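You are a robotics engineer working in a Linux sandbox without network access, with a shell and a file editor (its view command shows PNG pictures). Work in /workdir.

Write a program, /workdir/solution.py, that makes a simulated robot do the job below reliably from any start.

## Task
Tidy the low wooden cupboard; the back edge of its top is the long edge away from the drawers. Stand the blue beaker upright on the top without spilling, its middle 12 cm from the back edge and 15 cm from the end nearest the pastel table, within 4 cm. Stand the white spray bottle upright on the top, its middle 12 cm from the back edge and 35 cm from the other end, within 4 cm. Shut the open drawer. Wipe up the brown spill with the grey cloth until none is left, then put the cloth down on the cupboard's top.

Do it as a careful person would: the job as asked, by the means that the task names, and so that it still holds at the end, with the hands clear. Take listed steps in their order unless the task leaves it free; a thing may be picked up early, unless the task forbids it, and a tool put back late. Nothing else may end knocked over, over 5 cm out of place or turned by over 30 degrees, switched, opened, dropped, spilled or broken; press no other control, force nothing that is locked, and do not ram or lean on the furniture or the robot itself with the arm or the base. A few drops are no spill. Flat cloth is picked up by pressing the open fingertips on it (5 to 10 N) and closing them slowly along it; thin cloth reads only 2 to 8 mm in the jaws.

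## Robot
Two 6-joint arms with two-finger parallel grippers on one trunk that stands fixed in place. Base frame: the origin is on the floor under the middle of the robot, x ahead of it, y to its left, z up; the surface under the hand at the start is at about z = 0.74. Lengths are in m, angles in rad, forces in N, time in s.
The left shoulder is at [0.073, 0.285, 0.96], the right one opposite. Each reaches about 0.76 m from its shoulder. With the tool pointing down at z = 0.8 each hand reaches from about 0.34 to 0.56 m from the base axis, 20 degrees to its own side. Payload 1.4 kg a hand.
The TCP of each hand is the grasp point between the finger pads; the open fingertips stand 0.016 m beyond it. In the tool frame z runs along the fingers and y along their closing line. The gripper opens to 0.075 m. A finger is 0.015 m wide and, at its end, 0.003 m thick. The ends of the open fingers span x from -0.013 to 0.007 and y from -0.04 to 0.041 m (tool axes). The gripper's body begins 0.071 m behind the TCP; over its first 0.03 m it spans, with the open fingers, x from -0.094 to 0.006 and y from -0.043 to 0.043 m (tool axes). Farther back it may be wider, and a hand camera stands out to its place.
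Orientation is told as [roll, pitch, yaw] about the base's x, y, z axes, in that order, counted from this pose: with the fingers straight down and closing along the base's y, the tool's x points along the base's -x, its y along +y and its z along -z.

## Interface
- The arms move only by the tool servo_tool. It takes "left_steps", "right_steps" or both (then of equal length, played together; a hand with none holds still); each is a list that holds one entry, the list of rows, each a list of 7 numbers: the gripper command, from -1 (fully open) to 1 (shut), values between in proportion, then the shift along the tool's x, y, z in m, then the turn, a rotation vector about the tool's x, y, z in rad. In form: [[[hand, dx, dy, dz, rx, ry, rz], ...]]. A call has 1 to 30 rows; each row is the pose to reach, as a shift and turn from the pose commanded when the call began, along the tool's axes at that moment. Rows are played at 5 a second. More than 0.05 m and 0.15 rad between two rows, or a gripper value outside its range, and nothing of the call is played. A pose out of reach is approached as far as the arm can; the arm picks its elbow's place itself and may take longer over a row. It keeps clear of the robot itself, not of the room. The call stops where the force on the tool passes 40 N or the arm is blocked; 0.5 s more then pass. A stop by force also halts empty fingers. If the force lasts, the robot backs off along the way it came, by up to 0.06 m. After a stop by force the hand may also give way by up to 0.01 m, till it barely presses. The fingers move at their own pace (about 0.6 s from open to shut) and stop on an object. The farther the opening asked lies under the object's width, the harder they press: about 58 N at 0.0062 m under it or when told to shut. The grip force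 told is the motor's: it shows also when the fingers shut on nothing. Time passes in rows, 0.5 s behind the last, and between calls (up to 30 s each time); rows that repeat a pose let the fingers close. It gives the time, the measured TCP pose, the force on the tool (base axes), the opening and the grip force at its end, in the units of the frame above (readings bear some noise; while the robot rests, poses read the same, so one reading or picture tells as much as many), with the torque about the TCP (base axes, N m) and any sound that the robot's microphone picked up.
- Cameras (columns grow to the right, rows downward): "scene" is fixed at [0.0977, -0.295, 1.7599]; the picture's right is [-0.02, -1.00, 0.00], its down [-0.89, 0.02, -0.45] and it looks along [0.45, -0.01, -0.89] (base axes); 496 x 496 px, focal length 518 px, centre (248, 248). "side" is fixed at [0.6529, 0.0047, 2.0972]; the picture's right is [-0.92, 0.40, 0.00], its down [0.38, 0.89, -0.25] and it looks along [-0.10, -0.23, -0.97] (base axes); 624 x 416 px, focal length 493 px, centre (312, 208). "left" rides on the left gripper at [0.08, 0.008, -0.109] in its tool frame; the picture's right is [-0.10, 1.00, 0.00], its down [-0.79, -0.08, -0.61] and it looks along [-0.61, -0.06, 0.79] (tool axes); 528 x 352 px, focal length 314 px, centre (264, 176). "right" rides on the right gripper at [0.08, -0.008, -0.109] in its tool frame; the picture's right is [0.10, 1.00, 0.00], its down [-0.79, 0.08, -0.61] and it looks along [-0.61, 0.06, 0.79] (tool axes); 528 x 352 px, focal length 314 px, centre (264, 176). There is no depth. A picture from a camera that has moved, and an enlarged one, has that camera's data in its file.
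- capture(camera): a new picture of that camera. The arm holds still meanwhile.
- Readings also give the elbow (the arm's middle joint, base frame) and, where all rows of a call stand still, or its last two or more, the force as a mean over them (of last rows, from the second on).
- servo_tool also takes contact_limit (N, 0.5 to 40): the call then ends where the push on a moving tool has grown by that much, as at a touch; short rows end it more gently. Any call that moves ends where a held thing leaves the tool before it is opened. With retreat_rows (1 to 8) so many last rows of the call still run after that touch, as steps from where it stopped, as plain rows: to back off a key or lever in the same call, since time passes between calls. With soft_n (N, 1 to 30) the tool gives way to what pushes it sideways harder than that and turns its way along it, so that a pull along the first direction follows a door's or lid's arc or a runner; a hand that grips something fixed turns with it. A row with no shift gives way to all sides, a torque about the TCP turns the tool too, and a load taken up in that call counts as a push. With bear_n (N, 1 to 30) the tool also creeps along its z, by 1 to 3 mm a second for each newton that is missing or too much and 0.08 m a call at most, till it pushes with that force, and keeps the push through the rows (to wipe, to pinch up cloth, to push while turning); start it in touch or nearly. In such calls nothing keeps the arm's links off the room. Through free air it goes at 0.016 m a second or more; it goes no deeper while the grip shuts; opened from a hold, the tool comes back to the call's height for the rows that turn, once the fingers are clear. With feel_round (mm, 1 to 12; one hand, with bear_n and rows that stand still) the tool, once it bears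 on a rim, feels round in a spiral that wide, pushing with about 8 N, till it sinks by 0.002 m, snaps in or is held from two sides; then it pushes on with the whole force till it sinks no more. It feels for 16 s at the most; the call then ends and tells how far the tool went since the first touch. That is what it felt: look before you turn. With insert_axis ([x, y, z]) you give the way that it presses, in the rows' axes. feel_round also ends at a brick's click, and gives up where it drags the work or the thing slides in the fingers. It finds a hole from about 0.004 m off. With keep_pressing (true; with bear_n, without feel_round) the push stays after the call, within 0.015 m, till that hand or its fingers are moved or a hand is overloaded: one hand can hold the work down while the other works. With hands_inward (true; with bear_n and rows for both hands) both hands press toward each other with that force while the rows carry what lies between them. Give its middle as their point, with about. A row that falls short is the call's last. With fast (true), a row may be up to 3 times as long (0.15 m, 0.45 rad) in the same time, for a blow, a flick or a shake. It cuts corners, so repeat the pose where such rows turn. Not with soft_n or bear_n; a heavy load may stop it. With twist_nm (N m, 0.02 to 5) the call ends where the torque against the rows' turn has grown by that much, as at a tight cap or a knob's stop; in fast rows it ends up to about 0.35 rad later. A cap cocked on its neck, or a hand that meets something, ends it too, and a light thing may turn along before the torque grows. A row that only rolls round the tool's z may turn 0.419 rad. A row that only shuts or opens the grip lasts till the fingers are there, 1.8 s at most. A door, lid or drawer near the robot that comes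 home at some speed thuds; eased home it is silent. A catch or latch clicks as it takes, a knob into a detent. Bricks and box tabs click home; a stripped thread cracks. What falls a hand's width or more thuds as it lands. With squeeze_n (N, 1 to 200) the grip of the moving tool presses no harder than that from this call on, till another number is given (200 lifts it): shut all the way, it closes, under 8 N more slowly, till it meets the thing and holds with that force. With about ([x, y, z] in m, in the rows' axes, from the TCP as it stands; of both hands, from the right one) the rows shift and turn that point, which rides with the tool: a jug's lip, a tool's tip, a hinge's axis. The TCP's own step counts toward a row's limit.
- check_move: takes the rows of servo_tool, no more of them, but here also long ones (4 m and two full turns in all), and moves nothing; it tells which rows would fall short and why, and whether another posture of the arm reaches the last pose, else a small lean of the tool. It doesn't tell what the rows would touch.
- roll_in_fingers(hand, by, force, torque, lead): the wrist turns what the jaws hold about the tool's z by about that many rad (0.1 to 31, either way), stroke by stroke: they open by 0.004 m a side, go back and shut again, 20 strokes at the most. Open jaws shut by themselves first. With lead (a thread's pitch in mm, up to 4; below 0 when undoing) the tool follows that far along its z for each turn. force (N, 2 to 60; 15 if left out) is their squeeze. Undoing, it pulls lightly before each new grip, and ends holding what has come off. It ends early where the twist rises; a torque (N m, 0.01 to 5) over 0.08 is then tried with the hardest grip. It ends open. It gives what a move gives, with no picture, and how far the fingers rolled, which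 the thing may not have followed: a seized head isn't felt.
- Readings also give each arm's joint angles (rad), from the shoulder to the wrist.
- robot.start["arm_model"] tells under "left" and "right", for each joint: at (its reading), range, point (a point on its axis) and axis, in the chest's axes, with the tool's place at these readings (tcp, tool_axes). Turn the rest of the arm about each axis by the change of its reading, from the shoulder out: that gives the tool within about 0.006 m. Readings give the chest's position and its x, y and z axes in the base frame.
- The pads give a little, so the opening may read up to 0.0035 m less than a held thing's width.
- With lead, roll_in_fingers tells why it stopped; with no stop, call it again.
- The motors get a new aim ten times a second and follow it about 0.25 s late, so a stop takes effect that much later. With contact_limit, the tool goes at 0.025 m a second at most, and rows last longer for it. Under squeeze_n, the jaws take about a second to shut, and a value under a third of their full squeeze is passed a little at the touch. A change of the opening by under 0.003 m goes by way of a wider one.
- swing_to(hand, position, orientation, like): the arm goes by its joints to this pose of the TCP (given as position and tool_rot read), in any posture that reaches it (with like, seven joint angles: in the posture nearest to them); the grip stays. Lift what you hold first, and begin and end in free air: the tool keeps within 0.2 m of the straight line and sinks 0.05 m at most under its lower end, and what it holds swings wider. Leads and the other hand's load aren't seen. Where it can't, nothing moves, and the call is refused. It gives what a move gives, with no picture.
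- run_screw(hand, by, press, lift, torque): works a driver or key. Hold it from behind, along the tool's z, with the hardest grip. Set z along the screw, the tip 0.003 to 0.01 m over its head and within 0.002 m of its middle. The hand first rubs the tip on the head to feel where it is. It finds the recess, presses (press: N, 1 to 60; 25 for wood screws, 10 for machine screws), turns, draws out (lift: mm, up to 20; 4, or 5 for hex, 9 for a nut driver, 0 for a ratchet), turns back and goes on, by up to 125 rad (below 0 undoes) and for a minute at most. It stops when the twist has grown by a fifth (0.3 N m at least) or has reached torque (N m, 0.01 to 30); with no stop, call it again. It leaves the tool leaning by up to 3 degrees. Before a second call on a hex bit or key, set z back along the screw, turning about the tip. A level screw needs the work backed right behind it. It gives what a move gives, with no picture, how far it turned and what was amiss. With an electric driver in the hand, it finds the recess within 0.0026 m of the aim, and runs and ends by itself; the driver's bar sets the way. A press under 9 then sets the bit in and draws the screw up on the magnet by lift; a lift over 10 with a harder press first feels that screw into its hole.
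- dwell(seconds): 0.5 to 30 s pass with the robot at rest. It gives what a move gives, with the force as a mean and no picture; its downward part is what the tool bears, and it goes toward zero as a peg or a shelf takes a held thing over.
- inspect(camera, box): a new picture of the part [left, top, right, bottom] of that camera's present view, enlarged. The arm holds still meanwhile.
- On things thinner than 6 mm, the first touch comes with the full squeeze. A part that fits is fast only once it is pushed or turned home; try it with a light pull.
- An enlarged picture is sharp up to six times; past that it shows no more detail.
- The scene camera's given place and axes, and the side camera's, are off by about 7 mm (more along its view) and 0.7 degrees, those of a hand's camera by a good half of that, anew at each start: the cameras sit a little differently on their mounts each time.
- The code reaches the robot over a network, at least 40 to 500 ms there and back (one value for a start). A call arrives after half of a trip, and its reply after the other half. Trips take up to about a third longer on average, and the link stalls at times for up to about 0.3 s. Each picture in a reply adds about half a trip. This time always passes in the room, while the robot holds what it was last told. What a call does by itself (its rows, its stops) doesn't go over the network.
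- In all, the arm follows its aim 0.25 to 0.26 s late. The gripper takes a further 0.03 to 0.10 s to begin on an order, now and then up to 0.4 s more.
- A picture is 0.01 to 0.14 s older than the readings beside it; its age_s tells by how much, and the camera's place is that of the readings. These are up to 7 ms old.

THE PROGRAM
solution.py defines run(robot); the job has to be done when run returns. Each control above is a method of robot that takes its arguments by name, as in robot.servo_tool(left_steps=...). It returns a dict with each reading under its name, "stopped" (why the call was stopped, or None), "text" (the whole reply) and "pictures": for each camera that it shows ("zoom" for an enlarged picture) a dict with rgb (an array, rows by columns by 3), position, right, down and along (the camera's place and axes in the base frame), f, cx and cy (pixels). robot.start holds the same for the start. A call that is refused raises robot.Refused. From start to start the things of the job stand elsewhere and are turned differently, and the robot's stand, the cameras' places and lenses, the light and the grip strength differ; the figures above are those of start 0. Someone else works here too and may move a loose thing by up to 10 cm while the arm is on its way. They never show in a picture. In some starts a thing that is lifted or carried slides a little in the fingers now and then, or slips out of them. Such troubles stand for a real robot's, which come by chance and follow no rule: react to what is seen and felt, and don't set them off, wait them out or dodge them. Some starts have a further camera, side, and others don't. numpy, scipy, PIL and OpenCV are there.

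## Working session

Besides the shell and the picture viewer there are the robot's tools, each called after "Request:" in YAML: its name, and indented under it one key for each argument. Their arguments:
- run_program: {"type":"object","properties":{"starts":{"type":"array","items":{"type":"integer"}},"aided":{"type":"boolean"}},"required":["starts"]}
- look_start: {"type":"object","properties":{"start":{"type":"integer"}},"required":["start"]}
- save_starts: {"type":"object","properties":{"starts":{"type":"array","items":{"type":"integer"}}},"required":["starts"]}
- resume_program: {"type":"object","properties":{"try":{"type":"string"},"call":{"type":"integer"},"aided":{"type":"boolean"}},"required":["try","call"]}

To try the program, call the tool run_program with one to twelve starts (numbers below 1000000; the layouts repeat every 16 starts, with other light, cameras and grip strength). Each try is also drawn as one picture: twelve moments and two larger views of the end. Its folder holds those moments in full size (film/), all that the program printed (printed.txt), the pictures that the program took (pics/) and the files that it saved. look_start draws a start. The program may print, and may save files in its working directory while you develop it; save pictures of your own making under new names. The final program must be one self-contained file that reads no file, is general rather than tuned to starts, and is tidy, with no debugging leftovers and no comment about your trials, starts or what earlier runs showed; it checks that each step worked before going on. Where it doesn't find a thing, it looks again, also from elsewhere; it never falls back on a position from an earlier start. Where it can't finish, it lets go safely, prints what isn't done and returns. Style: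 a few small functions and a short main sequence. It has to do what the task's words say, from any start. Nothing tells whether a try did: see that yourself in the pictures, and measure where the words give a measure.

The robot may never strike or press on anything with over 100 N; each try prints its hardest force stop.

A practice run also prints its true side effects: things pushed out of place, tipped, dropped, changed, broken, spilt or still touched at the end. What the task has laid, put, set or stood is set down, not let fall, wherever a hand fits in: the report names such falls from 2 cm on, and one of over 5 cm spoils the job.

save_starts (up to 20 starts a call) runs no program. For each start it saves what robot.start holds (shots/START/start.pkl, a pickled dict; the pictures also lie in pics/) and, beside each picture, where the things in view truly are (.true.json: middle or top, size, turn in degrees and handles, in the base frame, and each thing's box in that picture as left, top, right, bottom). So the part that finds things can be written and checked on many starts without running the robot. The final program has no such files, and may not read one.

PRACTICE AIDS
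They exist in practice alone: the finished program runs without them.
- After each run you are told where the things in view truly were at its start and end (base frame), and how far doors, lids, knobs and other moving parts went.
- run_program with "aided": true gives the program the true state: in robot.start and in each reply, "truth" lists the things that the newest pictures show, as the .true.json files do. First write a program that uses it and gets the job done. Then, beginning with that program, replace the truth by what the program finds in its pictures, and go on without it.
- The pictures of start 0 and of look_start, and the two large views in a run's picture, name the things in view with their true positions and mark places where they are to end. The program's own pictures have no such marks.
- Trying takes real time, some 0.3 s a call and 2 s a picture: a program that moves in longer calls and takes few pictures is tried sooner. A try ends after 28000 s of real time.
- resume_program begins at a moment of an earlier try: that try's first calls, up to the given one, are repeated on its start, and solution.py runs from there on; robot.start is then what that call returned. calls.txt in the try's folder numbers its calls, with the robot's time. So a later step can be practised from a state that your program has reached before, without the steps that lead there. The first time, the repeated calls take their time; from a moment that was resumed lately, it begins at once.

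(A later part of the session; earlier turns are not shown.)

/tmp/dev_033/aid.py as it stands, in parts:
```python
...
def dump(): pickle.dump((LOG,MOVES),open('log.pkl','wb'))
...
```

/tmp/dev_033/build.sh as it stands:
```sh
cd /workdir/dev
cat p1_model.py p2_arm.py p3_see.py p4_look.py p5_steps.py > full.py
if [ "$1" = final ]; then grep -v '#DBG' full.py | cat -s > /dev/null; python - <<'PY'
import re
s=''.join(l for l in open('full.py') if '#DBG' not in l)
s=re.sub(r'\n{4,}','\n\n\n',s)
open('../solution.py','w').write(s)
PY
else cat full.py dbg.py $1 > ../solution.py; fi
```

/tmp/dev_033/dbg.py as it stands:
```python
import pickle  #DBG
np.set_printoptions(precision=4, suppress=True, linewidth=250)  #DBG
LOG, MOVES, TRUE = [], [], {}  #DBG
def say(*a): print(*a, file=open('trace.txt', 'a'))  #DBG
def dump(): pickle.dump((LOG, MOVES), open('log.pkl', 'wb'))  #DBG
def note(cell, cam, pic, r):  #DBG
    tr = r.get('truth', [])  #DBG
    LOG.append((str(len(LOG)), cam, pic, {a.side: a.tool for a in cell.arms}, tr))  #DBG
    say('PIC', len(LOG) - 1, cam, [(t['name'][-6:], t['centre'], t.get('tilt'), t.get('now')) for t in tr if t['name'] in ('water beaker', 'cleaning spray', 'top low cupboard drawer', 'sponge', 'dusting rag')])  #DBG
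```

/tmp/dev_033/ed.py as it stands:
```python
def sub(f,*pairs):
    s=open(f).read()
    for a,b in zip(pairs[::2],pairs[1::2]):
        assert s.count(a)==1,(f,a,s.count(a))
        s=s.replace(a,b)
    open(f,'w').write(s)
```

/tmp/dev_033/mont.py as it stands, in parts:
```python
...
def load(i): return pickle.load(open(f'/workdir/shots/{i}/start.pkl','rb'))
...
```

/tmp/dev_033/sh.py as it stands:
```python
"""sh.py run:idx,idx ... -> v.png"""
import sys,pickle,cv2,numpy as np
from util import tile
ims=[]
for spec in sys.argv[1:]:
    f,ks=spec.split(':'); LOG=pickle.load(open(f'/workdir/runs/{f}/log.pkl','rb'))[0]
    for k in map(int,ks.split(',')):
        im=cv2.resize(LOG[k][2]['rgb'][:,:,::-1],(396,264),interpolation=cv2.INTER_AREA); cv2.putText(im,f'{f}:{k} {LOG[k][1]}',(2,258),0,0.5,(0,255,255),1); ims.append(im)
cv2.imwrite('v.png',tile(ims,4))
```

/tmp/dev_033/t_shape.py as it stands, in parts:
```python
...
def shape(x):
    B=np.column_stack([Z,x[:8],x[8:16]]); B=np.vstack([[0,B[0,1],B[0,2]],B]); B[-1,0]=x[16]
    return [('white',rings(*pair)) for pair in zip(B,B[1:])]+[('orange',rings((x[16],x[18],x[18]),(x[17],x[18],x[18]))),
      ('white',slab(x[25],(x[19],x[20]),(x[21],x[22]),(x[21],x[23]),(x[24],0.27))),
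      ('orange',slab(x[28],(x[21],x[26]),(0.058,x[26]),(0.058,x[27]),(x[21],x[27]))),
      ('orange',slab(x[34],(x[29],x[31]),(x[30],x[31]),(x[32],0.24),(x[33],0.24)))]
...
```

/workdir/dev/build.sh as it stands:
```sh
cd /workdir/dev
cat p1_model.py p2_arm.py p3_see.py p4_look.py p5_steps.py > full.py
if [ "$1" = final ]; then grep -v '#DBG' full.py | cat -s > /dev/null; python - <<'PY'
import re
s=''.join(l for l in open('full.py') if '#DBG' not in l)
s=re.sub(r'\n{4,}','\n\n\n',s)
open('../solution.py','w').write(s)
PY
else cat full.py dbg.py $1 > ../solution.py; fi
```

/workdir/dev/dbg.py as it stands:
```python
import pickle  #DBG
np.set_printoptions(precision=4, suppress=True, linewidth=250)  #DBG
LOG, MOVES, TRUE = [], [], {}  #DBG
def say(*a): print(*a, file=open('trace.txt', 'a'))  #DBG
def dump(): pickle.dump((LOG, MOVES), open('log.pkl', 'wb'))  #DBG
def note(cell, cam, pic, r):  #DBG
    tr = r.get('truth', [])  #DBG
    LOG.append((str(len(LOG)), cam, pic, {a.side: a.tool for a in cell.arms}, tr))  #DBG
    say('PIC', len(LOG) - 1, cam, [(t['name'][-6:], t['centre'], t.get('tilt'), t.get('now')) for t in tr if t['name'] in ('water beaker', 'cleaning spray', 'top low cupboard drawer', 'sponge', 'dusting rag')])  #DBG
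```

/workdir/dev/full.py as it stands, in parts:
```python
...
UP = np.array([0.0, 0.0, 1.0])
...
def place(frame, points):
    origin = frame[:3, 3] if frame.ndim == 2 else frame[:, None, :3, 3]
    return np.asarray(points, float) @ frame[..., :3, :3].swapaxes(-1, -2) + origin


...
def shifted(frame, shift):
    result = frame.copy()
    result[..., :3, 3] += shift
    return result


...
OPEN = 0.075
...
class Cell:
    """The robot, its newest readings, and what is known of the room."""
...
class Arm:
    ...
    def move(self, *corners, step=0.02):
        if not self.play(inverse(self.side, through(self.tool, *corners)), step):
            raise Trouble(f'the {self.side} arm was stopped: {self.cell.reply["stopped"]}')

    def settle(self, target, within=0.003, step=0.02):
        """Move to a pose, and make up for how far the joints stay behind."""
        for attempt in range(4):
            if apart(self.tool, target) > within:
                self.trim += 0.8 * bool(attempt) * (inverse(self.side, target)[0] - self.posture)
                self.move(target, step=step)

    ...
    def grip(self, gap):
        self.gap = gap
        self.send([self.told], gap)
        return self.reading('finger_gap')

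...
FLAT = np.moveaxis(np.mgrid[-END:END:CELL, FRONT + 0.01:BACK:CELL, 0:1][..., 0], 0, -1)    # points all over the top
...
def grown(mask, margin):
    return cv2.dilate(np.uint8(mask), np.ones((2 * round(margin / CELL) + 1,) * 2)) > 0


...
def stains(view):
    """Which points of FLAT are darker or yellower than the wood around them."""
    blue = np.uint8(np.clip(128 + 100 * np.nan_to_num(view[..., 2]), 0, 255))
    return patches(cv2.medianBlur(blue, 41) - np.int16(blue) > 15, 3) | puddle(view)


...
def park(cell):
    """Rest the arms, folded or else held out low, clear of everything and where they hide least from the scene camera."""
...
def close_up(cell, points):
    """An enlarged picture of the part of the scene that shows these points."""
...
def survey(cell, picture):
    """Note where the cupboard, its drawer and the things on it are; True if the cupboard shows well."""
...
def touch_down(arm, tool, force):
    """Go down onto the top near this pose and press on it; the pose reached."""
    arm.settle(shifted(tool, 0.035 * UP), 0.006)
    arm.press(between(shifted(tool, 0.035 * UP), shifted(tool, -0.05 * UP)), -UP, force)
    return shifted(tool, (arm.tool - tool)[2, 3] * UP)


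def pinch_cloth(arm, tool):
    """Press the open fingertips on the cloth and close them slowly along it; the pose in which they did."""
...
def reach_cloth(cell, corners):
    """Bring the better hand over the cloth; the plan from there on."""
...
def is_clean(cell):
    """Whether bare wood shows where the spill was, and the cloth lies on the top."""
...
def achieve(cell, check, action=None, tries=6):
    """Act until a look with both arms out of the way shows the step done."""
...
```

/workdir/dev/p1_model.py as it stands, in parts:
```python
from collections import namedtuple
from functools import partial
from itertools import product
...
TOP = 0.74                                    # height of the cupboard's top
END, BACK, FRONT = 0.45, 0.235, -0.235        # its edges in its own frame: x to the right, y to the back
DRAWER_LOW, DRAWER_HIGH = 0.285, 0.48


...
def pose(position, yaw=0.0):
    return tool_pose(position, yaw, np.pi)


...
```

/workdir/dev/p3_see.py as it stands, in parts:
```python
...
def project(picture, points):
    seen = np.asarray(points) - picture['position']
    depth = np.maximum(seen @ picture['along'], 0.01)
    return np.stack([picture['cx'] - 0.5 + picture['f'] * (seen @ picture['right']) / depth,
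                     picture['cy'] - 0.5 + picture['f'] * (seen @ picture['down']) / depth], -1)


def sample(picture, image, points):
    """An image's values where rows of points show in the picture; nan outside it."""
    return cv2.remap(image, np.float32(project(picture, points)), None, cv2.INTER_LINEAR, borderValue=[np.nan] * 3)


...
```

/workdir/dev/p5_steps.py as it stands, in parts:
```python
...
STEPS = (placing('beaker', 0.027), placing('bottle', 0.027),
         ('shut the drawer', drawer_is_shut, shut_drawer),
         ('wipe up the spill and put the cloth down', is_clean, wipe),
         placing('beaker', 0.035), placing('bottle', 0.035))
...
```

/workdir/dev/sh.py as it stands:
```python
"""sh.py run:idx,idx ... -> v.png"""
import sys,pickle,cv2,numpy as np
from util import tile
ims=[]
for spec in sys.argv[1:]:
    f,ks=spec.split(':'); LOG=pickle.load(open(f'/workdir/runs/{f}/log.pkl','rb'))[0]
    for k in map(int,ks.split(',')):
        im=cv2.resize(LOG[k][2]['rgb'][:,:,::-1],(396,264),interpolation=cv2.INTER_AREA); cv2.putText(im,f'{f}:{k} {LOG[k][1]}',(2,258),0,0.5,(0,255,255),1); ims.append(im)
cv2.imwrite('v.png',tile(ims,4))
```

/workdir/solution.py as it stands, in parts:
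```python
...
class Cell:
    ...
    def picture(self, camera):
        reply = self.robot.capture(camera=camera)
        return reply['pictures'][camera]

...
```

```bash
cd /workdir/dev; bash build.sh final; python -m py_compile ../solution.py && echo ok; grep -n "say\|note(\|dump\|\.show\|\.aim\|MOVES\|DBG" ../solution.py; wc ../solution.py; awk 'length>130' ../solution.py | wc -l; python - <<'E'
import ast,re
s=open('/workdir/solution.py').read()
t=ast.parse(s)
names=[]
for n in ast.walk(t):
    if isinstance(n,(ast.FunctionDef,ast.ClassDef)): names.append(n.name)
for n in t.body:
    if isinstance(n,ast.Assign):
        for x in ast.walk(n.targets[0]):
            if isinstance(x,ast.Name): names.append(x.id)
for n in set(names):
    if len(re.findall(r'\b'+n+r'\b',s))<2: print('unused',n)
for f in ast.walk(t):
    if isinstance(f,ast.FunctionDef):
        st={x.id for x in ast.walk(f) if isinstance(x,ast.Name) and isinstance(x.ctx,ast.Store)}|{a.arg for a in f.args.args}
        ld={x.id for x in ast.walk(f) if isinstance(x,ast.Name) and isinstance(x.ctx,ast.Load)}
        if st-ld-{'_'}: print(f.name,st-ld)
print(max((f.end_lineno-f.lineno+1,f.name) for f in ast.walk(t) if isinstance(f,ast.FunctionDef)), len([f for f in ast.walk(t) if isinstance(f,ast.FunctionDef)]))
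E
```

```text
ok
 1122  6619 52808 ../solution.py
4
unused run
unused DRAWER_LOW
(30, 'plan_push') 121
```

```bash
cd /workdir/dev; export OMP_NUM_THREADS=1; sed -n '/STEP wipe/,$p' ../runs/036_start0/trace.txt | cut -c1-130 | grep -v "^spot b" | head -120
```

```text
STEP wipe up the spill and put the cloth down
PIC 26 scene []
PIC 27 scene []
spot sponge 0.54 [ 0.1228 -0.0321  0.    ]
PIC 28 scene []
cloth 0.112500004 [-0.2805 -0.0795  0.    ]
plan wipe left -1.2817 [ 0.0002  3.8486 -0.0068  0.3572  0.0042  0.3591]
plan wipe right 0.0134 [ 0.015  -2.8655  0.0085  0.4682  0.1714  0.1244]
    r 22 t 325.8 [0.6002, -0.112, 0.847] err [-5. -1.  1.] F [-12.2, -3.7, -0.7] gap 0.0752 q [ 0.34  1.06  0.78  0.83 -0.01 -0.01
PIC 29 scene []
bare 0.0
    r 2 t 327.1 [0.6038, -0.1097, 0.8193] err [-2.  2.  9.] F [4.8, 2.4, 2.1] gap 0.0752 q [ 0.34  1.09  0.83  0.74 -0.01 -0.01] l
    r 1 t 328.0 [0.6032, -0.111, 0.8074] err [-2.  0. -3.] F [-8.1, -2.1, 0.6] gap 0.0752 q [ 0.34  1.12  0.82  0.74  0.   -0.01] 
    r 2 t 329.1 [0.6054, -0.1112, 0.7967] err [-0.  0.  1.] F [-10.4, -3.0, 2.0] gap 0.0752 q [ 0.33  1.14  0.83  0.7   0.   -0.01
    r 2 t 330.1 [0.6064, -0.1105, 0.7861] err [1. 1. 2.] F [-1.2, 0.2, 1.5] gap 0.0752 q [ 0.33  1.15  0.84  0.68  0.   -0.01] lag
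    r 2 t 331.2 [0.6067, -0.1116, 0.7735] err [ 1. -0.  1.] F [1.1, 0.7, 1.0] gap 0.0752 q [ 0.33  1.17  0.86  0.64  0.   -0.01] l
    r 2 t 332.2 [0.6091, -0.1107, 0.7689] err [3. 1. 8.] F [6.9, 2.5, 3.5] gap 0.0752 q [ 0.33  1.18  0.86  0.62  0.   -0.01] lag 
    r 1 t 333.1 [0.6098, -0.1107, 0.7684] err [ 4.  1. 12.] F [2.8, 1.2, 5.9] gap 0.0752 q [ 0.33  1.18  0.86  0.62  0.   -0.01] l
    r 4 t 334.6 [0.6089, -0.1102, 0.7667] err [ 3.  1. 14.] F [-1.3, 0.7, 8.0] gap 0.0751 q [ 0.33  1.18  0.88  0.6  -0.   -0.01] 
    r 29 t 348.6 [0.6102, -0.1153, 0.7688] err [ 5. -4.  2.] F [10.8, 2.8, 2.4] gap 0.0053 q [ 0.33  1.16  0.9   0.59 -0.01 -0.02]
    r 1 t 349.5 [0.6101, -0.1153, 0.7685] err [ 4. -4.  2.] F [6.6, 2.0, 2.6] gap 0.0053 q [ 0.33  1.16  0.9   0.59 -0.01 -0.02] l
    r 13 t 352.8 [0.418, -0.1728, 0.807] err [ 4. -2. -9.] F [6.9, 2.5, -1.5] gap 0.0052 q [ 0.34  0.64  1.67  0.72 -0.    0.03] l
    r 1 t 353.6 [0.4198, -0.172, 0.8004] err [ 5. -1. -1.] F [-2.1, -1.5, 1.7] gap 0.0052 q [ 0.34  0.64  1.7   0.68 -0.    0.03] 
    r 2 t 354.7 [0.4194, -0.1717, 0.7853] err [ 5. -1. -0.] F [-1.8, -1.0, 3.0] gap 0.0052 q [ 0.34  0.67  1.72  0.63 -0.    0.03]
    r 2 t 355.8 [0.4183, -0.1724, 0.7717] err [ 4. -1.  2.] F [0.1, -0.2, 2.0] gap 0.0052 q [ 0.34  0.7   1.74  0.58 -0.    0.04] 
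    r 2 t 356.8 [0.4184, -0.1724, 0.7637] err [ 4. -1.  5.] F [-2.5, -1.5, 4.9] gap 0.0052 q [ 0.34  0.71  1.74  0.56 -0.    0.04]
    r 1 t 357.7 [0.4192, -0.171, 0.7595] err [5. 0. 9.] F [-1.4, -0.5, 7.3] gap 0.0052 q [0.34 0.72 1.75 0.54 0.   0.04] lag [ -1.
    r 1 t 358.6 [0.4194, -0.1712, 0.7589] err [ 5. -0. 12.] F [-1.1, -0.3, 9.1] gap 0.0052 q [0.34 0.72 1.75 0.54 0.   0.04] lag [
    r 8 t 360.8 [0.3372, -0.2589, 0.7589] err [12.  2. -0.] F [4.5, 2.7, 6.7] gap 0.0052 q [ 0.15  0.44  2.27  0.3   0.03 -0.14] l
FAKE drop
    r 2 t 361.9 [0.3397, -0.2587, 0.7598] err [3. 0. 1.] F [-1.8, 1.2, 4.0] gap 0.0052 q [ 0.15  0.44  2.25  0.31  0.03 -0.15] lag
    r 1 t 363.2 [0.3402, -0.2565, 0.7608] err [3. 2. 2.] F [0.1, 1.9, 5.0] gap 0.0745 q [ 0.15  0.44  2.25  0.32  0.05 -0.15] lag 
    r 3 t 364.4 [0.3376, -0.2579, 0.8038] err [-3. -1. -7.] F [1.2, 0.7, -2.6] gap 0.0747 q [ 0.14  0.32  2.19  0.52  0.05 -0.15] 
    r 1 t 365.7 [0.3385, -0.258, 0.8054] err [-2. -2. -5.] F [-0.2, 0.4, -1.6] gap 0.0 q [ 0.14  0.32  2.18  0.52  0.05 -0.15] lag
    r 1 t 366.6 [0.3392, -0.2597, 0.8049] err [ 1. -2. -1.] F [-2.4, -0.3, 1.1] gap 0.0 q [ 0.14  0.33  2.18  0.53  0.05 -0.16] la
    r 1 t 368.0 [0.3397, -0.26, 0.8049] err [ 1. -2. -1.] F [-1.7, -0.2, 1.4] gap 0.0749 q [ 0.14  0.33  2.17  0.53  0.05 -0.16] l
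    r 4 t 369.5 [0.3385, -0.26, 0.8677] err [-1.  0. -7.] F [-3.2, 0.3, -2.1] gap 0.0749 q [ 0.14  0.22  2.03  0.81  0.05 -0.16] l
TROUBLE the cloth is not in the fingers
    r 19 t 374.1 [0.198, -0.0885, 1.1581] err [ 1. -2. 11.] F [2.1, -0.1, 1.8] gap 0.0749 q [ 1.   -0.76  1.98  0.75 -0.02 -0.01] 
PIC 30 zoom []
stains 2252 [-0.0158 -0.1295  0.    ]
PIC 31 scene []
spot sponge 0.54 [ 0.1228 -0.0322  0.    ]
PIC 32 scene []
cloth 0.0735 [-0.0105 -0.153   0.    ]
plan wipe left -1.2817 [ 0.     -4.     -0.0006  0.3385  0.0019  0.34  ]
plan wipe right 0.0106 [ 0.0098 -2.7379  0.0215  0.4943  0.547   0.0484]
    r 15 t 394.1 [0.3665, -0.2494, 0.8441] err [-1. -1. -2.] F [-0.5, -0.3, 3.4] gap 0.0749 q [ 0.16  0.04  2.39  0.22  0.02 -0.05
PIC 33 scene []
bare 0.0
    r 2 t 395.5 [0.3675, -0.2506, 0.8066] err [-0. -2. -4.] F [-0.4, 0.8, 2.5] gap 0.0749 q [ 0.16  0.16  2.45  0.04  0.02 -0.04] 
    r 3 t 396.7 [0.3656, -0.2499, 0.7885] err [-2. -1. -3.] F [-1.0, -0.2, 1.8] gap 0.0749 q [ 0.16  0.22  2.48 -0.05  0.02 -0.04]
    r 2 t 397.8 [0.3659, -0.2504, 0.774] err [-2. -2. -2.] F [0.1, 0.8, 2.8] gap 0.0749 q [ 0.16  0.28  2.5  -0.12  0.02 -0.04] la
    r 2 t 398.9 [0.3666, -0.2507, 0.7682] err [-1. -2.  8.] F [-6.7, 0.1, 20.9] gap 0.0748 q [ 0.16  0.3   2.51 -0.16  0.   -0.04]
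    r 1 t 399.7 [0.3667, -0.2507, 0.7665] err [-1. -2. 14.] F [-9.3, 1.4, 28.6] gap 0.0745 q [ 0.17  0.31  2.51 -0.17 -0.   -0.04]
    r 2 t 400.8 [0.3654, -0.2509, 0.7644] err [-2. -2. 12.] F [-9.5, 2.1, 31.0] gap 0.0744 q [ 0.17  0.31  2.51 -0.18 -0.01 -0.04]
    r 29 t 408.6 [0.3727, -0.2584, 0.7683] err [  5. -10.   4.] F [-3.1, 0.3, 2.7] gap 0.0129 q [ 0.15  0.3   2.51 -0.19 -0.02 -0.
    r 1 t 409.5 [0.3721, -0.2579, 0.7682] err [ 4. -9.  4.] F [-0.5, -0.9, 2.3] gap 0.0053 q [ 0.15  0.3   2.51 -0.19 -0.02 -0.05]
    r 13 t 412.8 [0.4037, -0.1652, 0.8101] err [-6. -2. -3.] F [-5.7, -2.5, 1.6] gap 0.005 q [ 0.4   0.65  1.65  0.81  0.01 -0.25]
    r 1 t 413.6 [0.4074, -0.1633, 0.7989] err [-2.  0.  1.] F [-0.9, 0.0, 1.5] gap 0.005 q [ 0.4   0.68  1.65  0.77  0.01 -0.25] l
    r 2 t 414.7 [0.4081, -0.163, 0.7874] err [-1.  0.  1.] F [0.4, 0.2, 1.9] gap 0.005 q [ 0.4   0.7   1.66  0.74  0.01 -0.25] lag
    r 2 t 415.8 [0.4081, -0.1628, 0.7778] err [-1.  1.  3.] F [-0.9, 0.1, 3.3] gap 0.005 q [ 0.4   0.72  1.67  0.7   0.01 -0.25] l
    r 2 t 416.9 [0.4086, -0.1622, 0.7704] err [-1.  1.  7.] F [-1.5, -1.3, 5.8] gap 0.005 q [ 0.4   0.74  1.67  0.68  0.01 -0.25] 
    r 1 t 417.7 [0.4082, -0.1619, 0.7678] err [-1.  2. 12.] F [-0.7, -0.1, 7.7] gap 0.005 q [ 0.4   0.74  1.67  0.68  0.01 -0.24] 
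    r 8 t 420.0 [0.3075, -0.263, 0.7661] err [-2.  1. -2.] F [3.0, 2.7, 5.2] gap 0.005 q [ 0.21  0.4   2.3   0.42  0.02 -0.44] lag
    r 3 t 421.4 [0.3208, -0.2817, 0.7661] err [-7.  1. -2.] F [-0.8, 2.1, 5.7] gap 0.005 q [ 0.13  0.43  2.24  0.45  0.03 -0.52] l
    r 8 t 423.6 [0.42, -0.184, 0.7659] err [-7. -3. -2.] F [-6.1, -3.4, 5.7] gap 0.005 q [ 0.34  0.78  1.63  0.71  0.01 -0.31] lag
    r 2 t 424.7 [0.4379, -0.1986, 0.7658] err [-7.  1. -2.] F [-6.7, -0.4, 6.6] gap 0.005 q [ 0.3   0.82  1.55  0.75  0.02 -0.36] 
    r 8 t 426.9 [0.3461, -0.2958, 0.7662] err [ 1.  4. -2.] F [4.2, 3.0, 3.7] gap 0.005 q [ 0.08  0.49  2.15  0.48  0.03 -0.57] la
    r 3 t 428.2 [0.357, -0.3161, 0.7664] err [-6.  2. -1.] F [-7.7, 1.2, 6.0] gap 0.005 q [ 0.02  0.52  2.09  0.51  0.03 -0.64] la
    r 8 t 430.5 [0.4594, -0.2191, 0.7659] err [-4. -2. -2.] F [-1.9, -0.7, 5.6] gap 0.005 q [ 0.24  0.86  1.46  0.79  0.01 -0.42] 
    r 2 t 431.6 [0.4742, -0.2343, 0.7656] err [-7.  1. -2.] F [-6.2, 1.3, 6.7] gap 0.005 q [ 0.2   0.91  1.37  0.84  0.02 -0.46] l
    r 8 t 433.9 [0.3815, -0.3343, 0.766] err [ 0.  2. -2.] F [0.8, 2.1, 5.4] gap 0.005 q [-0.04  0.58  1.98  0.55  0.03 -0.69] lag
    r 3 t 435.2 [0.3945, -0.3521, 0.7667] err [-5.  2. -1.] F [-6.0, 2.6, 6.7] gap 0.005 q [-0.09  0.62  1.9   0.59  0.04 -0.74] l
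    r 8 t 437.4 [0.4951, -0.2539, 0.7653] err [-4. -1. -3.] F [-10.9, -2.7, 7.3] gap 0.005 q [ 0.15  0.97  1.25  0.89  0.02 -0.5 ]
    r 9 t 439.9 [0.4002, -0.3506, 0.7658] err [ 1.  3. -2.] F [5.6, 1.6, 5.2] gap 0.005 q [-0.08  0.63  1.89  0.58  0.04 -0.73] la
    r 7 t 442.0 [0.3052, -0.2661, 0.7652] err [-4. -2. -3.] F [4.2, -0.9, 4.2] gap 0.005 q [ 0.2   0.4   2.3   0.41  0.02 -0.45] l
    r 3 t 443.2 [0.3225, -0.2469, 0.7655] err [-7. -3. -2.] F [-4.7, -2.7, 6.2] gap 0.005 q [ 0.26  0.45  2.22  0.44  0.02 -0.4 ] 
    r 7 t 445.3 [0.4132, -0.3294, 0.7649] err [-6.  4. -3.] F [-7.6, 1.9, 6.6] gap 0.005 q [-0.02  0.68  1.81  0.63  0.03 -0.67] l
    r 2 t 446.4 [0.4339, -0.3102, 0.7648] err [-6.  3. -3.] F [-6.5, -1.7, 5.3] gap 0.005 q [ 0.03  0.74  1.7   0.67  0.03 -0.62] 
    r 8 t 448.7 [0.3459, -0.2232, 0.7654] err [-3.  1. -2.] F [5.3, -0.9, 4.0] gap 0.005 q [ 0.3   0.53  2.08  0.49  0.02 -0.36] l
    r 3 t 450.0 [0.3657, -0.2034, 0.7655] err [-4.  0. -2.] F [-2.2, -2.0, 5.5] gap 0.005 q [ 0.34  0.6   1.96  0.55  0.02 -0.31] 
    r 7 t 452.0 [0.4561, -0.2885, 0.7648] err [-3.  5. -3.] F [-7.8, 1.0, 6.5] gap 0.005 q [ 0.08  0.81  1.57  0.73  0.03 -0.58] l
    r 2 t 453.1 [0.475, -0.2719, 0.7653] err [-4.  1. -3.] F [-5.1, -2.1, 6.3] gap 0.005 q [ 0.11  0.88  1.42  0.8   0.04 -0.55] l
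    r 8 t 455.3 [0.3899, -0.1804, 0.7652] err [ 1.  3. -3.] F [6.0, 0.0, 6.0] gap 0.005 q [ 0.37  0.68  1.81  0.61  0.02 -0.28] la
    r 3 t 456.6 [0.4036, -0.165, 0.7651] err [-6. -2. -3.] F [-7.8, -3.8, 6.6] gap 0.005 q [ 0.4   0.74  1.69  0.68  0.01 -0.26] l
    r 7 t 458.9 [0.4939, -0.2494, 0.7645] err [-6.  3. -3.] F [-10.7, 0.4, 6.4] gap 0.005 q [ 0.15  0.97  1.27  0.87  0.03 -0.5 ] 
    r 12 t 462.1 [0.6047, -0.1113, 0.8101] err [-6. -0. -4.] F [-1.7, -1.6, -0.6] gap 0.005 q [ 0.33  1.1   0.85  0.71  0.03 -0.04
    r 4 t 463.6 [0.6088, -0.1062, 0.7783] err [-2.  5.  2.] F [0.2, -0.7, 1.0] gap 0.005 q [ 0.34  1.15  0.88  0.61  0.03 -0.04] l
    r 1 t 464.7 [0.6086, -0.1037, 0.7775] err [-0.  3. -1.] F [9.2, 2.7, 1.1] gap 0.005 q [ 0.34  1.16  0.88  0.61  0.03 -0.04] la
    r 1 t 465.9 [0.6082, -0.1018, 0.7778] err [-1.  4. -0.] F [1.8, 1.4, 2.1] gap 0.075 q [ 0.34  1.16  0.87  0.62  0.03 -0.03] la
    r 4 t 467.5 [0.6023, -0.1024, 0.8282] err [ -6.  -1. -20.] F [-9.3, -3.0, -2.2] gap 0.075 q [ 0.34  1.13  0.73  0.83  0.04 -0.
    r 21 t 472.6 [0.1958, -0.0876, 1.1579] err [-1. -1. 11.] F [1.7, 0.3, 3.7] gap 0.075 q [ 1.01 -0.76  1.98  0.74 -0.01  0.  ] l
PIC 34 zoom []
stains 0 
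PIC 35 scene []
cloth 0.059020936 [-0.204  -0.0735  0.    ]
STEP stand the beaker at its place
PIC 36 scene []
OFF beaker [-0.0142  0.0015 -0.    ]
STEP stand the bottle at its place
PIC 37 scene []
OFF bottle [ 0.0047 -0.015  -0.    ]
```

```bash
cd /workdir; cat runs/033_start112/calls.txt | cut -c1-110 | sed -n '75,135p'; awk 'length>130' solution.py
```

```text
75 254.8 s servo_tool
76 256.0 s servo_tool
77 257.3 s servo_tool
78 259.7 s servo_tool
79 268.8 s servo_tool
80 274.8 s servo_tool
81 275.0 s capture
82 275.4 s capture
83 275.8 s capture
84 285.9 s capture
85 295.0 s servo_tool
86 295.2 s capture
87 296.5 s servo_tool
88 297.4 s servo_tool
89 298.6 s servo_tool
90 299.7 s servo_tool
91 300.8 s servo_tool
92 302.0 s servo_tool
93 302.9 s servo_tool
94 304.5 s servo_tool
95 312.9 s servo_tool
96 313.9 s servo_tool
97 317.2 s servo_tool
98 318.1 s servo_tool
99 319.2 s servo_tool
100 320.4 s servo_tool
101 321.5 s servo_tool
102 322.5 s servo_tool
103 324.8 s servo_tool
104 326.1 s servo_tool
105 328.2 s servo_tool
106 329.4 s servo_tool
107 331.8 s servo_tool
108 333.1 s servo_tool
109 335.2 s servo_tool
110 336.3 s servo_tool
111 338.7 s servo_tool
112 339.6 s servo_tool
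113 341.5 s servo_tool
114 342.8 s servo_tool
115 344.8 s servo_tool
116 345.9 s servo_tool
117 348.0 s servo_tool
118 349.2 s servo_tool
119 351.1 s servo_tool
120 352.2 s servo_tool
121 354.4 s servo_tool
122 355.5 s servo_tool
123 357.6 s servo_tool
124 360.8 s servo_tool
125 362.3 s servo_tool
126 363.2 s servo_tool
127 364.5 s servo_tool
128 366.0 s servo_tool
129 372.1 s servo_tool
130 372.3 s inspect
131 372.8 s capture
132 373.2 s capture
133 375.1 s capture
        x, y = np.int32(project(picture, place(frame, [points - 2 * pixel * out, points + 2 * pixel * out])) + 0.5).transpose(2, 0, 1)
        return {**picture, **{axis: Rotation.from_rotvec(-turn).apply(np.array(picture[axis])) for axis in ('right', 'down', 'along')}}
    inside, front = (sample(picture, red - blue, place(top, np.stack([across, FRONT - gaps + back, 0 * gaps + DRAWER_HIGH - TOP], -1)))
        over, leave = (pose(axis + by - part * short, part * turn) @ shifted(take, -axis) for by, part in ((half, 0.5), (shift, 1)))
```

```bash
cd /workdir/dev; cat > x_lane.py <<'E'

def run(robot):
    cell = Cell(robot)
    survey(cell, robot.start['pictures']['scene'])
    achieve(cell, sees_cupboard, tries=0)
    is_clean(cell)
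    (left, front, _), (right, back, _) = cell.stains.min(0) - 0.02, cell.stains.max(0) + 0.02
    corners = np.array([(left, front, 0), (right, front, 0), (right, back, 0), (left, back, 0)])
    plan = reach_cloth(cell, corners)
    arm, high = plan.arm, 0.05 * UP
    level = (pinch_cloth(arm, plan.pinch) - plan.pinch)[2, 3] * UP
    R = cell.top[:3, :3]
    mid = (back - front) / 2
    def zoom(): close_up(cell, place(cell.top, FLAT[grown(cell.spill, 0.12)]))
    zoom()
    for a, b in [((0, mid, 0), (0.02, mid, 0)), ((0, mid, 0), (0.05, mid, 0)), ((0, mid, 0), (right - left, mid, 0))]:
        s = shifted(plan.rub, level + R @ a)
        arm.move(shifted(arm.tool, high), shifted(s, high))
        rub = touch_down(arm, s, 0)
        arm.rub(shifted(rub, R @ np.subtract(b, a)), 5)
        arm.move(shifted(arm.tool, high), shifted(plan.rest, level + high))
        zoom(); dump()
    arm.settle(shifted(plan.rest, level + 0.012 * UP), 0.006, 0.01)
    arm.grip(OPEN); arm.move(shifted(arm.tool, 0.07 * UP)); park(cell); zoom(); dump()
E
bash build.sh x_lane.py
```

```text
(no output)
```

Request:
run_program:
  starts: [0,6]

```text
start 0: the program ran to its end; ended at 115 s after 47 calls; force stops 0; side effects: none; picture: runs/037_start0/film.png
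truly, at the start (base frame, m): water beaker middle [0.464, -0.585, 0.805], turned 99.0 degrees; low cupboard top top [0.506, -0.364, 0.74], turned -135.0 degrees; cleaning spray middle [0.787, -0.207, 0.875], turned 121.0 degrees; top low cupboard drawer middle [0.371, -0.23, 0.355], slid to 0.1 (shut 0.0, open 0.365); dusting rag middle [0.637, -0.102, 0.743]; sponge middle [0.385, -0.421, 0.756]; left low cupboard door middle [0.496, -0.039, 0.61], turned to 0.0 degrees (shut 0.0, open 108.0); right low cupboard door middle [0.181, -0.355, 0.61], turned to 0.0 degrees (shut 0.0, open 108.0)
truly, at the end (base frame, m): water beaker middle [0.464, -0.585, 0.805], turned 99.0 degrees; low cupboard top top [0.506, -0.364, 0.74], turned -135.0 degrees; cleaning spray middle [0.787, -0.207, 0.875], turned 121.0 degrees; top low cupboard drawer middle [0.371, -0.23, 0.355], slid to 0.1 (shut 0.0, open 0.365); dusting rag middle [0.621, -0.152, 0.755]
truly, parts that move: top low cupboard drawer slides from 0 (shut) to 365 (open) mm: 100 at the start, 100 to 100 on the way, 100 at the end; left low cupboard door turns from 0 (shut) to 108 (open) degrees: 0 at the start, 0 to 0 on the way, 0 at the end; right low cupboard door turns from 0 (shut) to 108 (open) degrees: 0 at the start, 0 to 0 on the way, 0 at the end; cleaning spray trigger turns from 0 (shut) to 20 (open) degrees: -0 at the start, -0 to -0 on the way, -0 at the end

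start 6: the program ran to its end; ended at 125 s after 52 calls; force stops 0; side effects: none; picture: runs/037_start6/film.png
truly, at the start (base frame, m): water beaker middle [0.251, -0.696, 0.805], turned -136.0 degrees; low cupboard top top [0.3, -0.515, 0.74], turned -180.0 degrees; cleaning spray middle [0.59, -0.638, 0.875], turned 19.0 degrees; top low cupboard drawer middle [0.3, -0.325, 0.355], slid to 0.1 (shut 0.0, open 0.365); dusting rag middle [0.578, -0.422, 0.743]; sponge middle [0.185, -0.47, 0.756]
truly, at the end (base frame, m): water beaker middle [0.251, -0.696, 0.805], turned -136.0 degrees; low cupboard top top [0.3, -0.515, 0.74], turned -180.0 degrees; cleaning spray middle [0.59, -0.638, 0.875], turned 19.0 degrees; top low cupboard drawer middle [0.3, -0.325, 0.355], slid to 0.1 (shut 0.0, open 0.365); dusting rag middle [0.552, -0.458, 0.755]; sponge middle [0.185, -0.47, 0.756]
truly, parts that move: top low cupboard drawer slides from 0 (shut) to 365 (open) mm: 100 at the start, 100 to 100 on the way, 100 at the end; left low cupboard door turns from 0 (shut) to 108 (open) degrees: 0 at the start, 0 to 0 on the way, 0 at the end; cleaning spray trigger turns from 0 (shut) to 20 (open) degrees: -0 at the start, -0 to -0 on the way, -0 at the end; right low cupboard door turns from 0 (shut) to 108 (open) degrees: 0 at the start, 0 to 0 on the way, 0 at the end
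```

```bash
cd /workdir/dev; export OMP_NUM_THREADS=1; grep PIC ../runs/037_start0/trace.txt | tr '\n' ' '; python sh.py 037_start0:4,5,6,7 037_start6:4,5,6,7
```

```text
PIC 0 scene [] PIC 1 scene [] PIC 2 scene [] PIC 3 scene [] PIC 4 zoom [] PIC 5 zoom [] PIC 6 zoom [] PIC 7 zoom [] PIC 8 zoom [] 
```

View /workdir/dev/v.png

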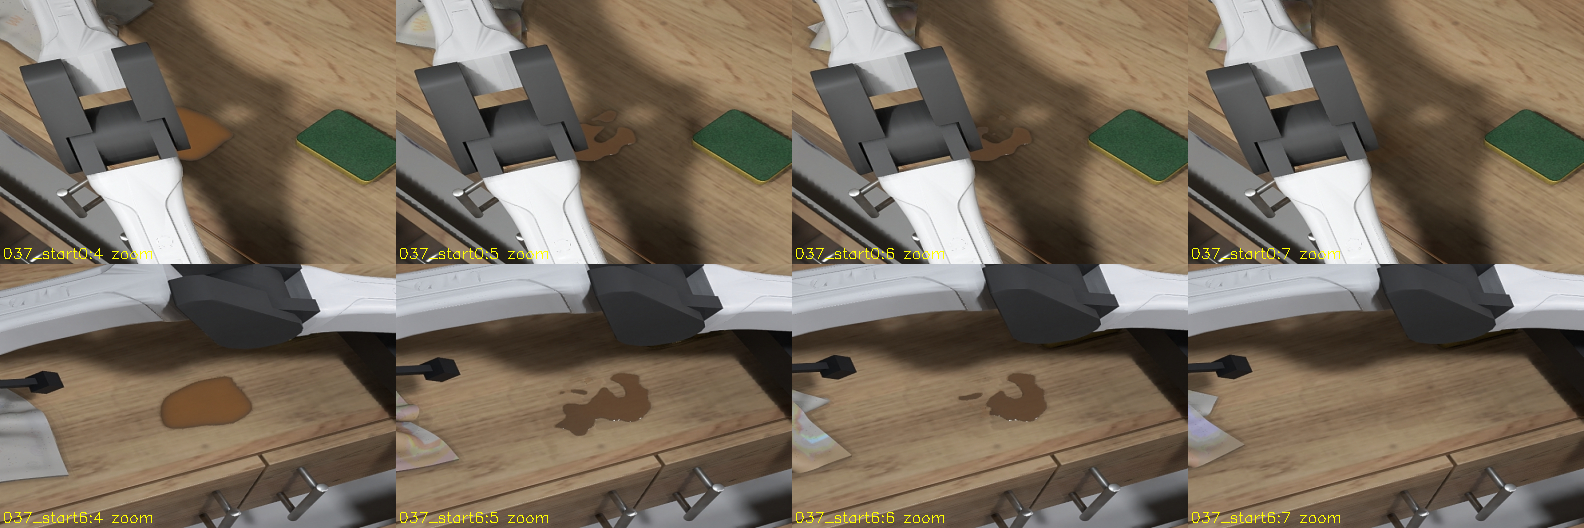

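```bash
cd /workdir/dev; export OMP_NUM_THREADS=1; python - <<'E'
import pickle,cv2,numpy as np
ims=[]
for f in ('037_start0','037_start6'):
    L=pickle.load(open(f'/workdir/runs/{f}/log.pkl','rb'))[0]
    im=L[8][2]['rgb'][:,:,::-1]; print(im.shape)
    ims.append(cv2.resize(im,(700,int(700*im.shape[0]/im.shape[1])),interpolation=cv2.INTER_AREA))
h=max(i.shape[0] for i in ims)
cv2.imwrite('v.png',np.hstack([np.pad(i,((0,h-i.shape[0]),(0,0),(0,0))) for i in ims]))
E
```

```text
(496, 496, 3)
(496, 496, 3)
```

View /workdir/dev/v.png

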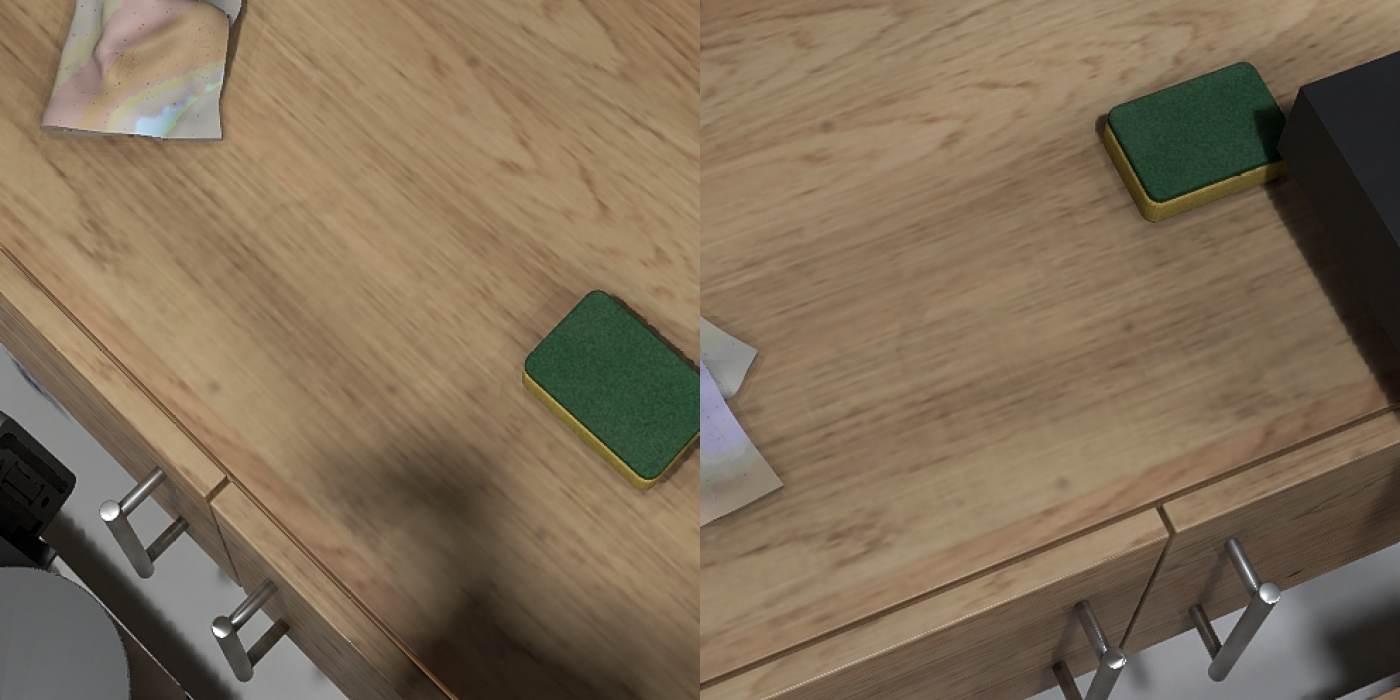

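```bash
cd /workdir/dev; export OMP_NUM_THREADS=1; for f in ../runs/03[2356]_*; do echo -n "$(grep '^cloth' $f/trace.txt | awk '{printf "%.3f ", $2}')| "; done; echo; python - <<'E'
from ed import sub
sub('p5_steps.py','''    (left, front, _), (right, back, _) = cell.stains.min(0) - 0.02, cell.stains.max(0) + 0.02
    corners = np.array([(left, front, 0), (right, front, 0), (right, back, 0), (left, back, 0)])
''','''    middle, size = (cell.stains.min(0) + cell.stains.max(0)) / 2, np.maximum(np.ptp(cell.stains, axis=0), 0.05)
    corners = middle + size / 2 * np.array([(-1, -1, 0), (1, -1, 0), (1, 1, 0), (-1, 1, 0)])
''',
'''        over, leave = (pose(axis + by - part * short, part * turn) @ shifted(take, -axis) for by, part in ((half, 0.5), (shift, 1)))
''','''        over, leave = (pose(axis + by - part * short, part * turn) @ shifted(take, -axis)
                       for by, part in ((half, 0.5), (shift, 1)))
''')
sub('p3_see.py','''        x, y = np.int32(project(picture, place(frame, [points - 2 * pixel * out, points + 2 * pixel * out])) + 0.5).transpose(2, 0, 1)
''','''        sides = place(frame, [points - 2 * pixel * out, points + 2 * pixel * out])
        x, y = np.int32(project(picture, sides) + 0.5).transpose(2, 0, 1)
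''',
'''        return {**picture, **{axis: Rotation.from_rotvec(-turn).apply(np.array(picture[axis])) for axis in ('right', 'down', 'along')}}
''','''        undo = Rotation.from_rotvec(-turn)
        return {**picture, **{axis: undo.apply(np.array(picture[axis])) for axis in ('right', 'down', 'along')}}
''',
'''    inside, front = (sample(picture, red - blue, place(top, np.stack([across, FRONT - gaps + back, 0 * gaps + DRAWER_HIGH - TOP], -1)))
                     for back in (0.03, 0.01))
''','''    rims = np.stack([across, FRONT - gaps, np.full_like(gaps, DRAWER_HIGH - TOP)], -1)
    inside, front = (sample(picture, red - blue, place(top, rims + (0, back, 0))) for back in (0.03, 0.01))
''')
sub('p1_model.py','''DRAWER_LOW, DRAWER_HIGH = 0.285, 0.48
''','''DRAWER_HIGH = 0.48                            # height of the drawer's upper edge
''','''from collections import namedtuple
''','''"""Tidy the low cupboard: stand the beaker and the spray bottle at their places, shut the drawer, wipe up the spill.

Things are found by fitting their shapes to the pictures. Moves are planned with a model of the soft arms.
Each step is repeated until a fresh picture shows it done; see STEPS and run at the end.
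"""
from collections import namedtuple
''')
E
bash build.sh; python -m py_compile ../solution.py
```

```text
0.111 0.051 | 0.113 0.066 | 0.114 0.070 | 0.113 0.060 | 0.113 0.085 | 0.113 0.078 | 0.114 0.083 | 0.113 0.067 | 0.115 0.061 | 0.114 0.083 | 0.113 0.066 | 0.114 0.088 | 0.113 0.053 | 0.114 0.056 | 0.114 0.060 | 0.113 0.082 | 0.113 0.081 | 0.115 0.095 | 0.114 0.082 | 0.114 0.073 | 0.114 0.056 | 0.114 0.070 | 0.107 0.057 | 0.113 0.068 | 0.113 0.056 0.056 0.056 0.056 0.056 | 0.110 0.056 0.052 | 0.111 0.073 0.049 | 0.113 0.054 0.054 0.054 0.054 0.054 | 0.113 0.071 0.057 | 0.114 0.066 0.069 | 0.113 0.073 0.059 | 0.111 0.075 0.066 | 0.113 0.065 0.052 | 0.114 0.066 0.076 | 
```

```bash
cd /workdir/dev; bash build.sh final; python -m py_compile ../solution.py && echo ok; grep -c "DBG\|say(" ../solution.py; md5sum ../solution.py
```

```text
ok
0
144aa592fd964406a966f49061d98bde  ../solution.py
```

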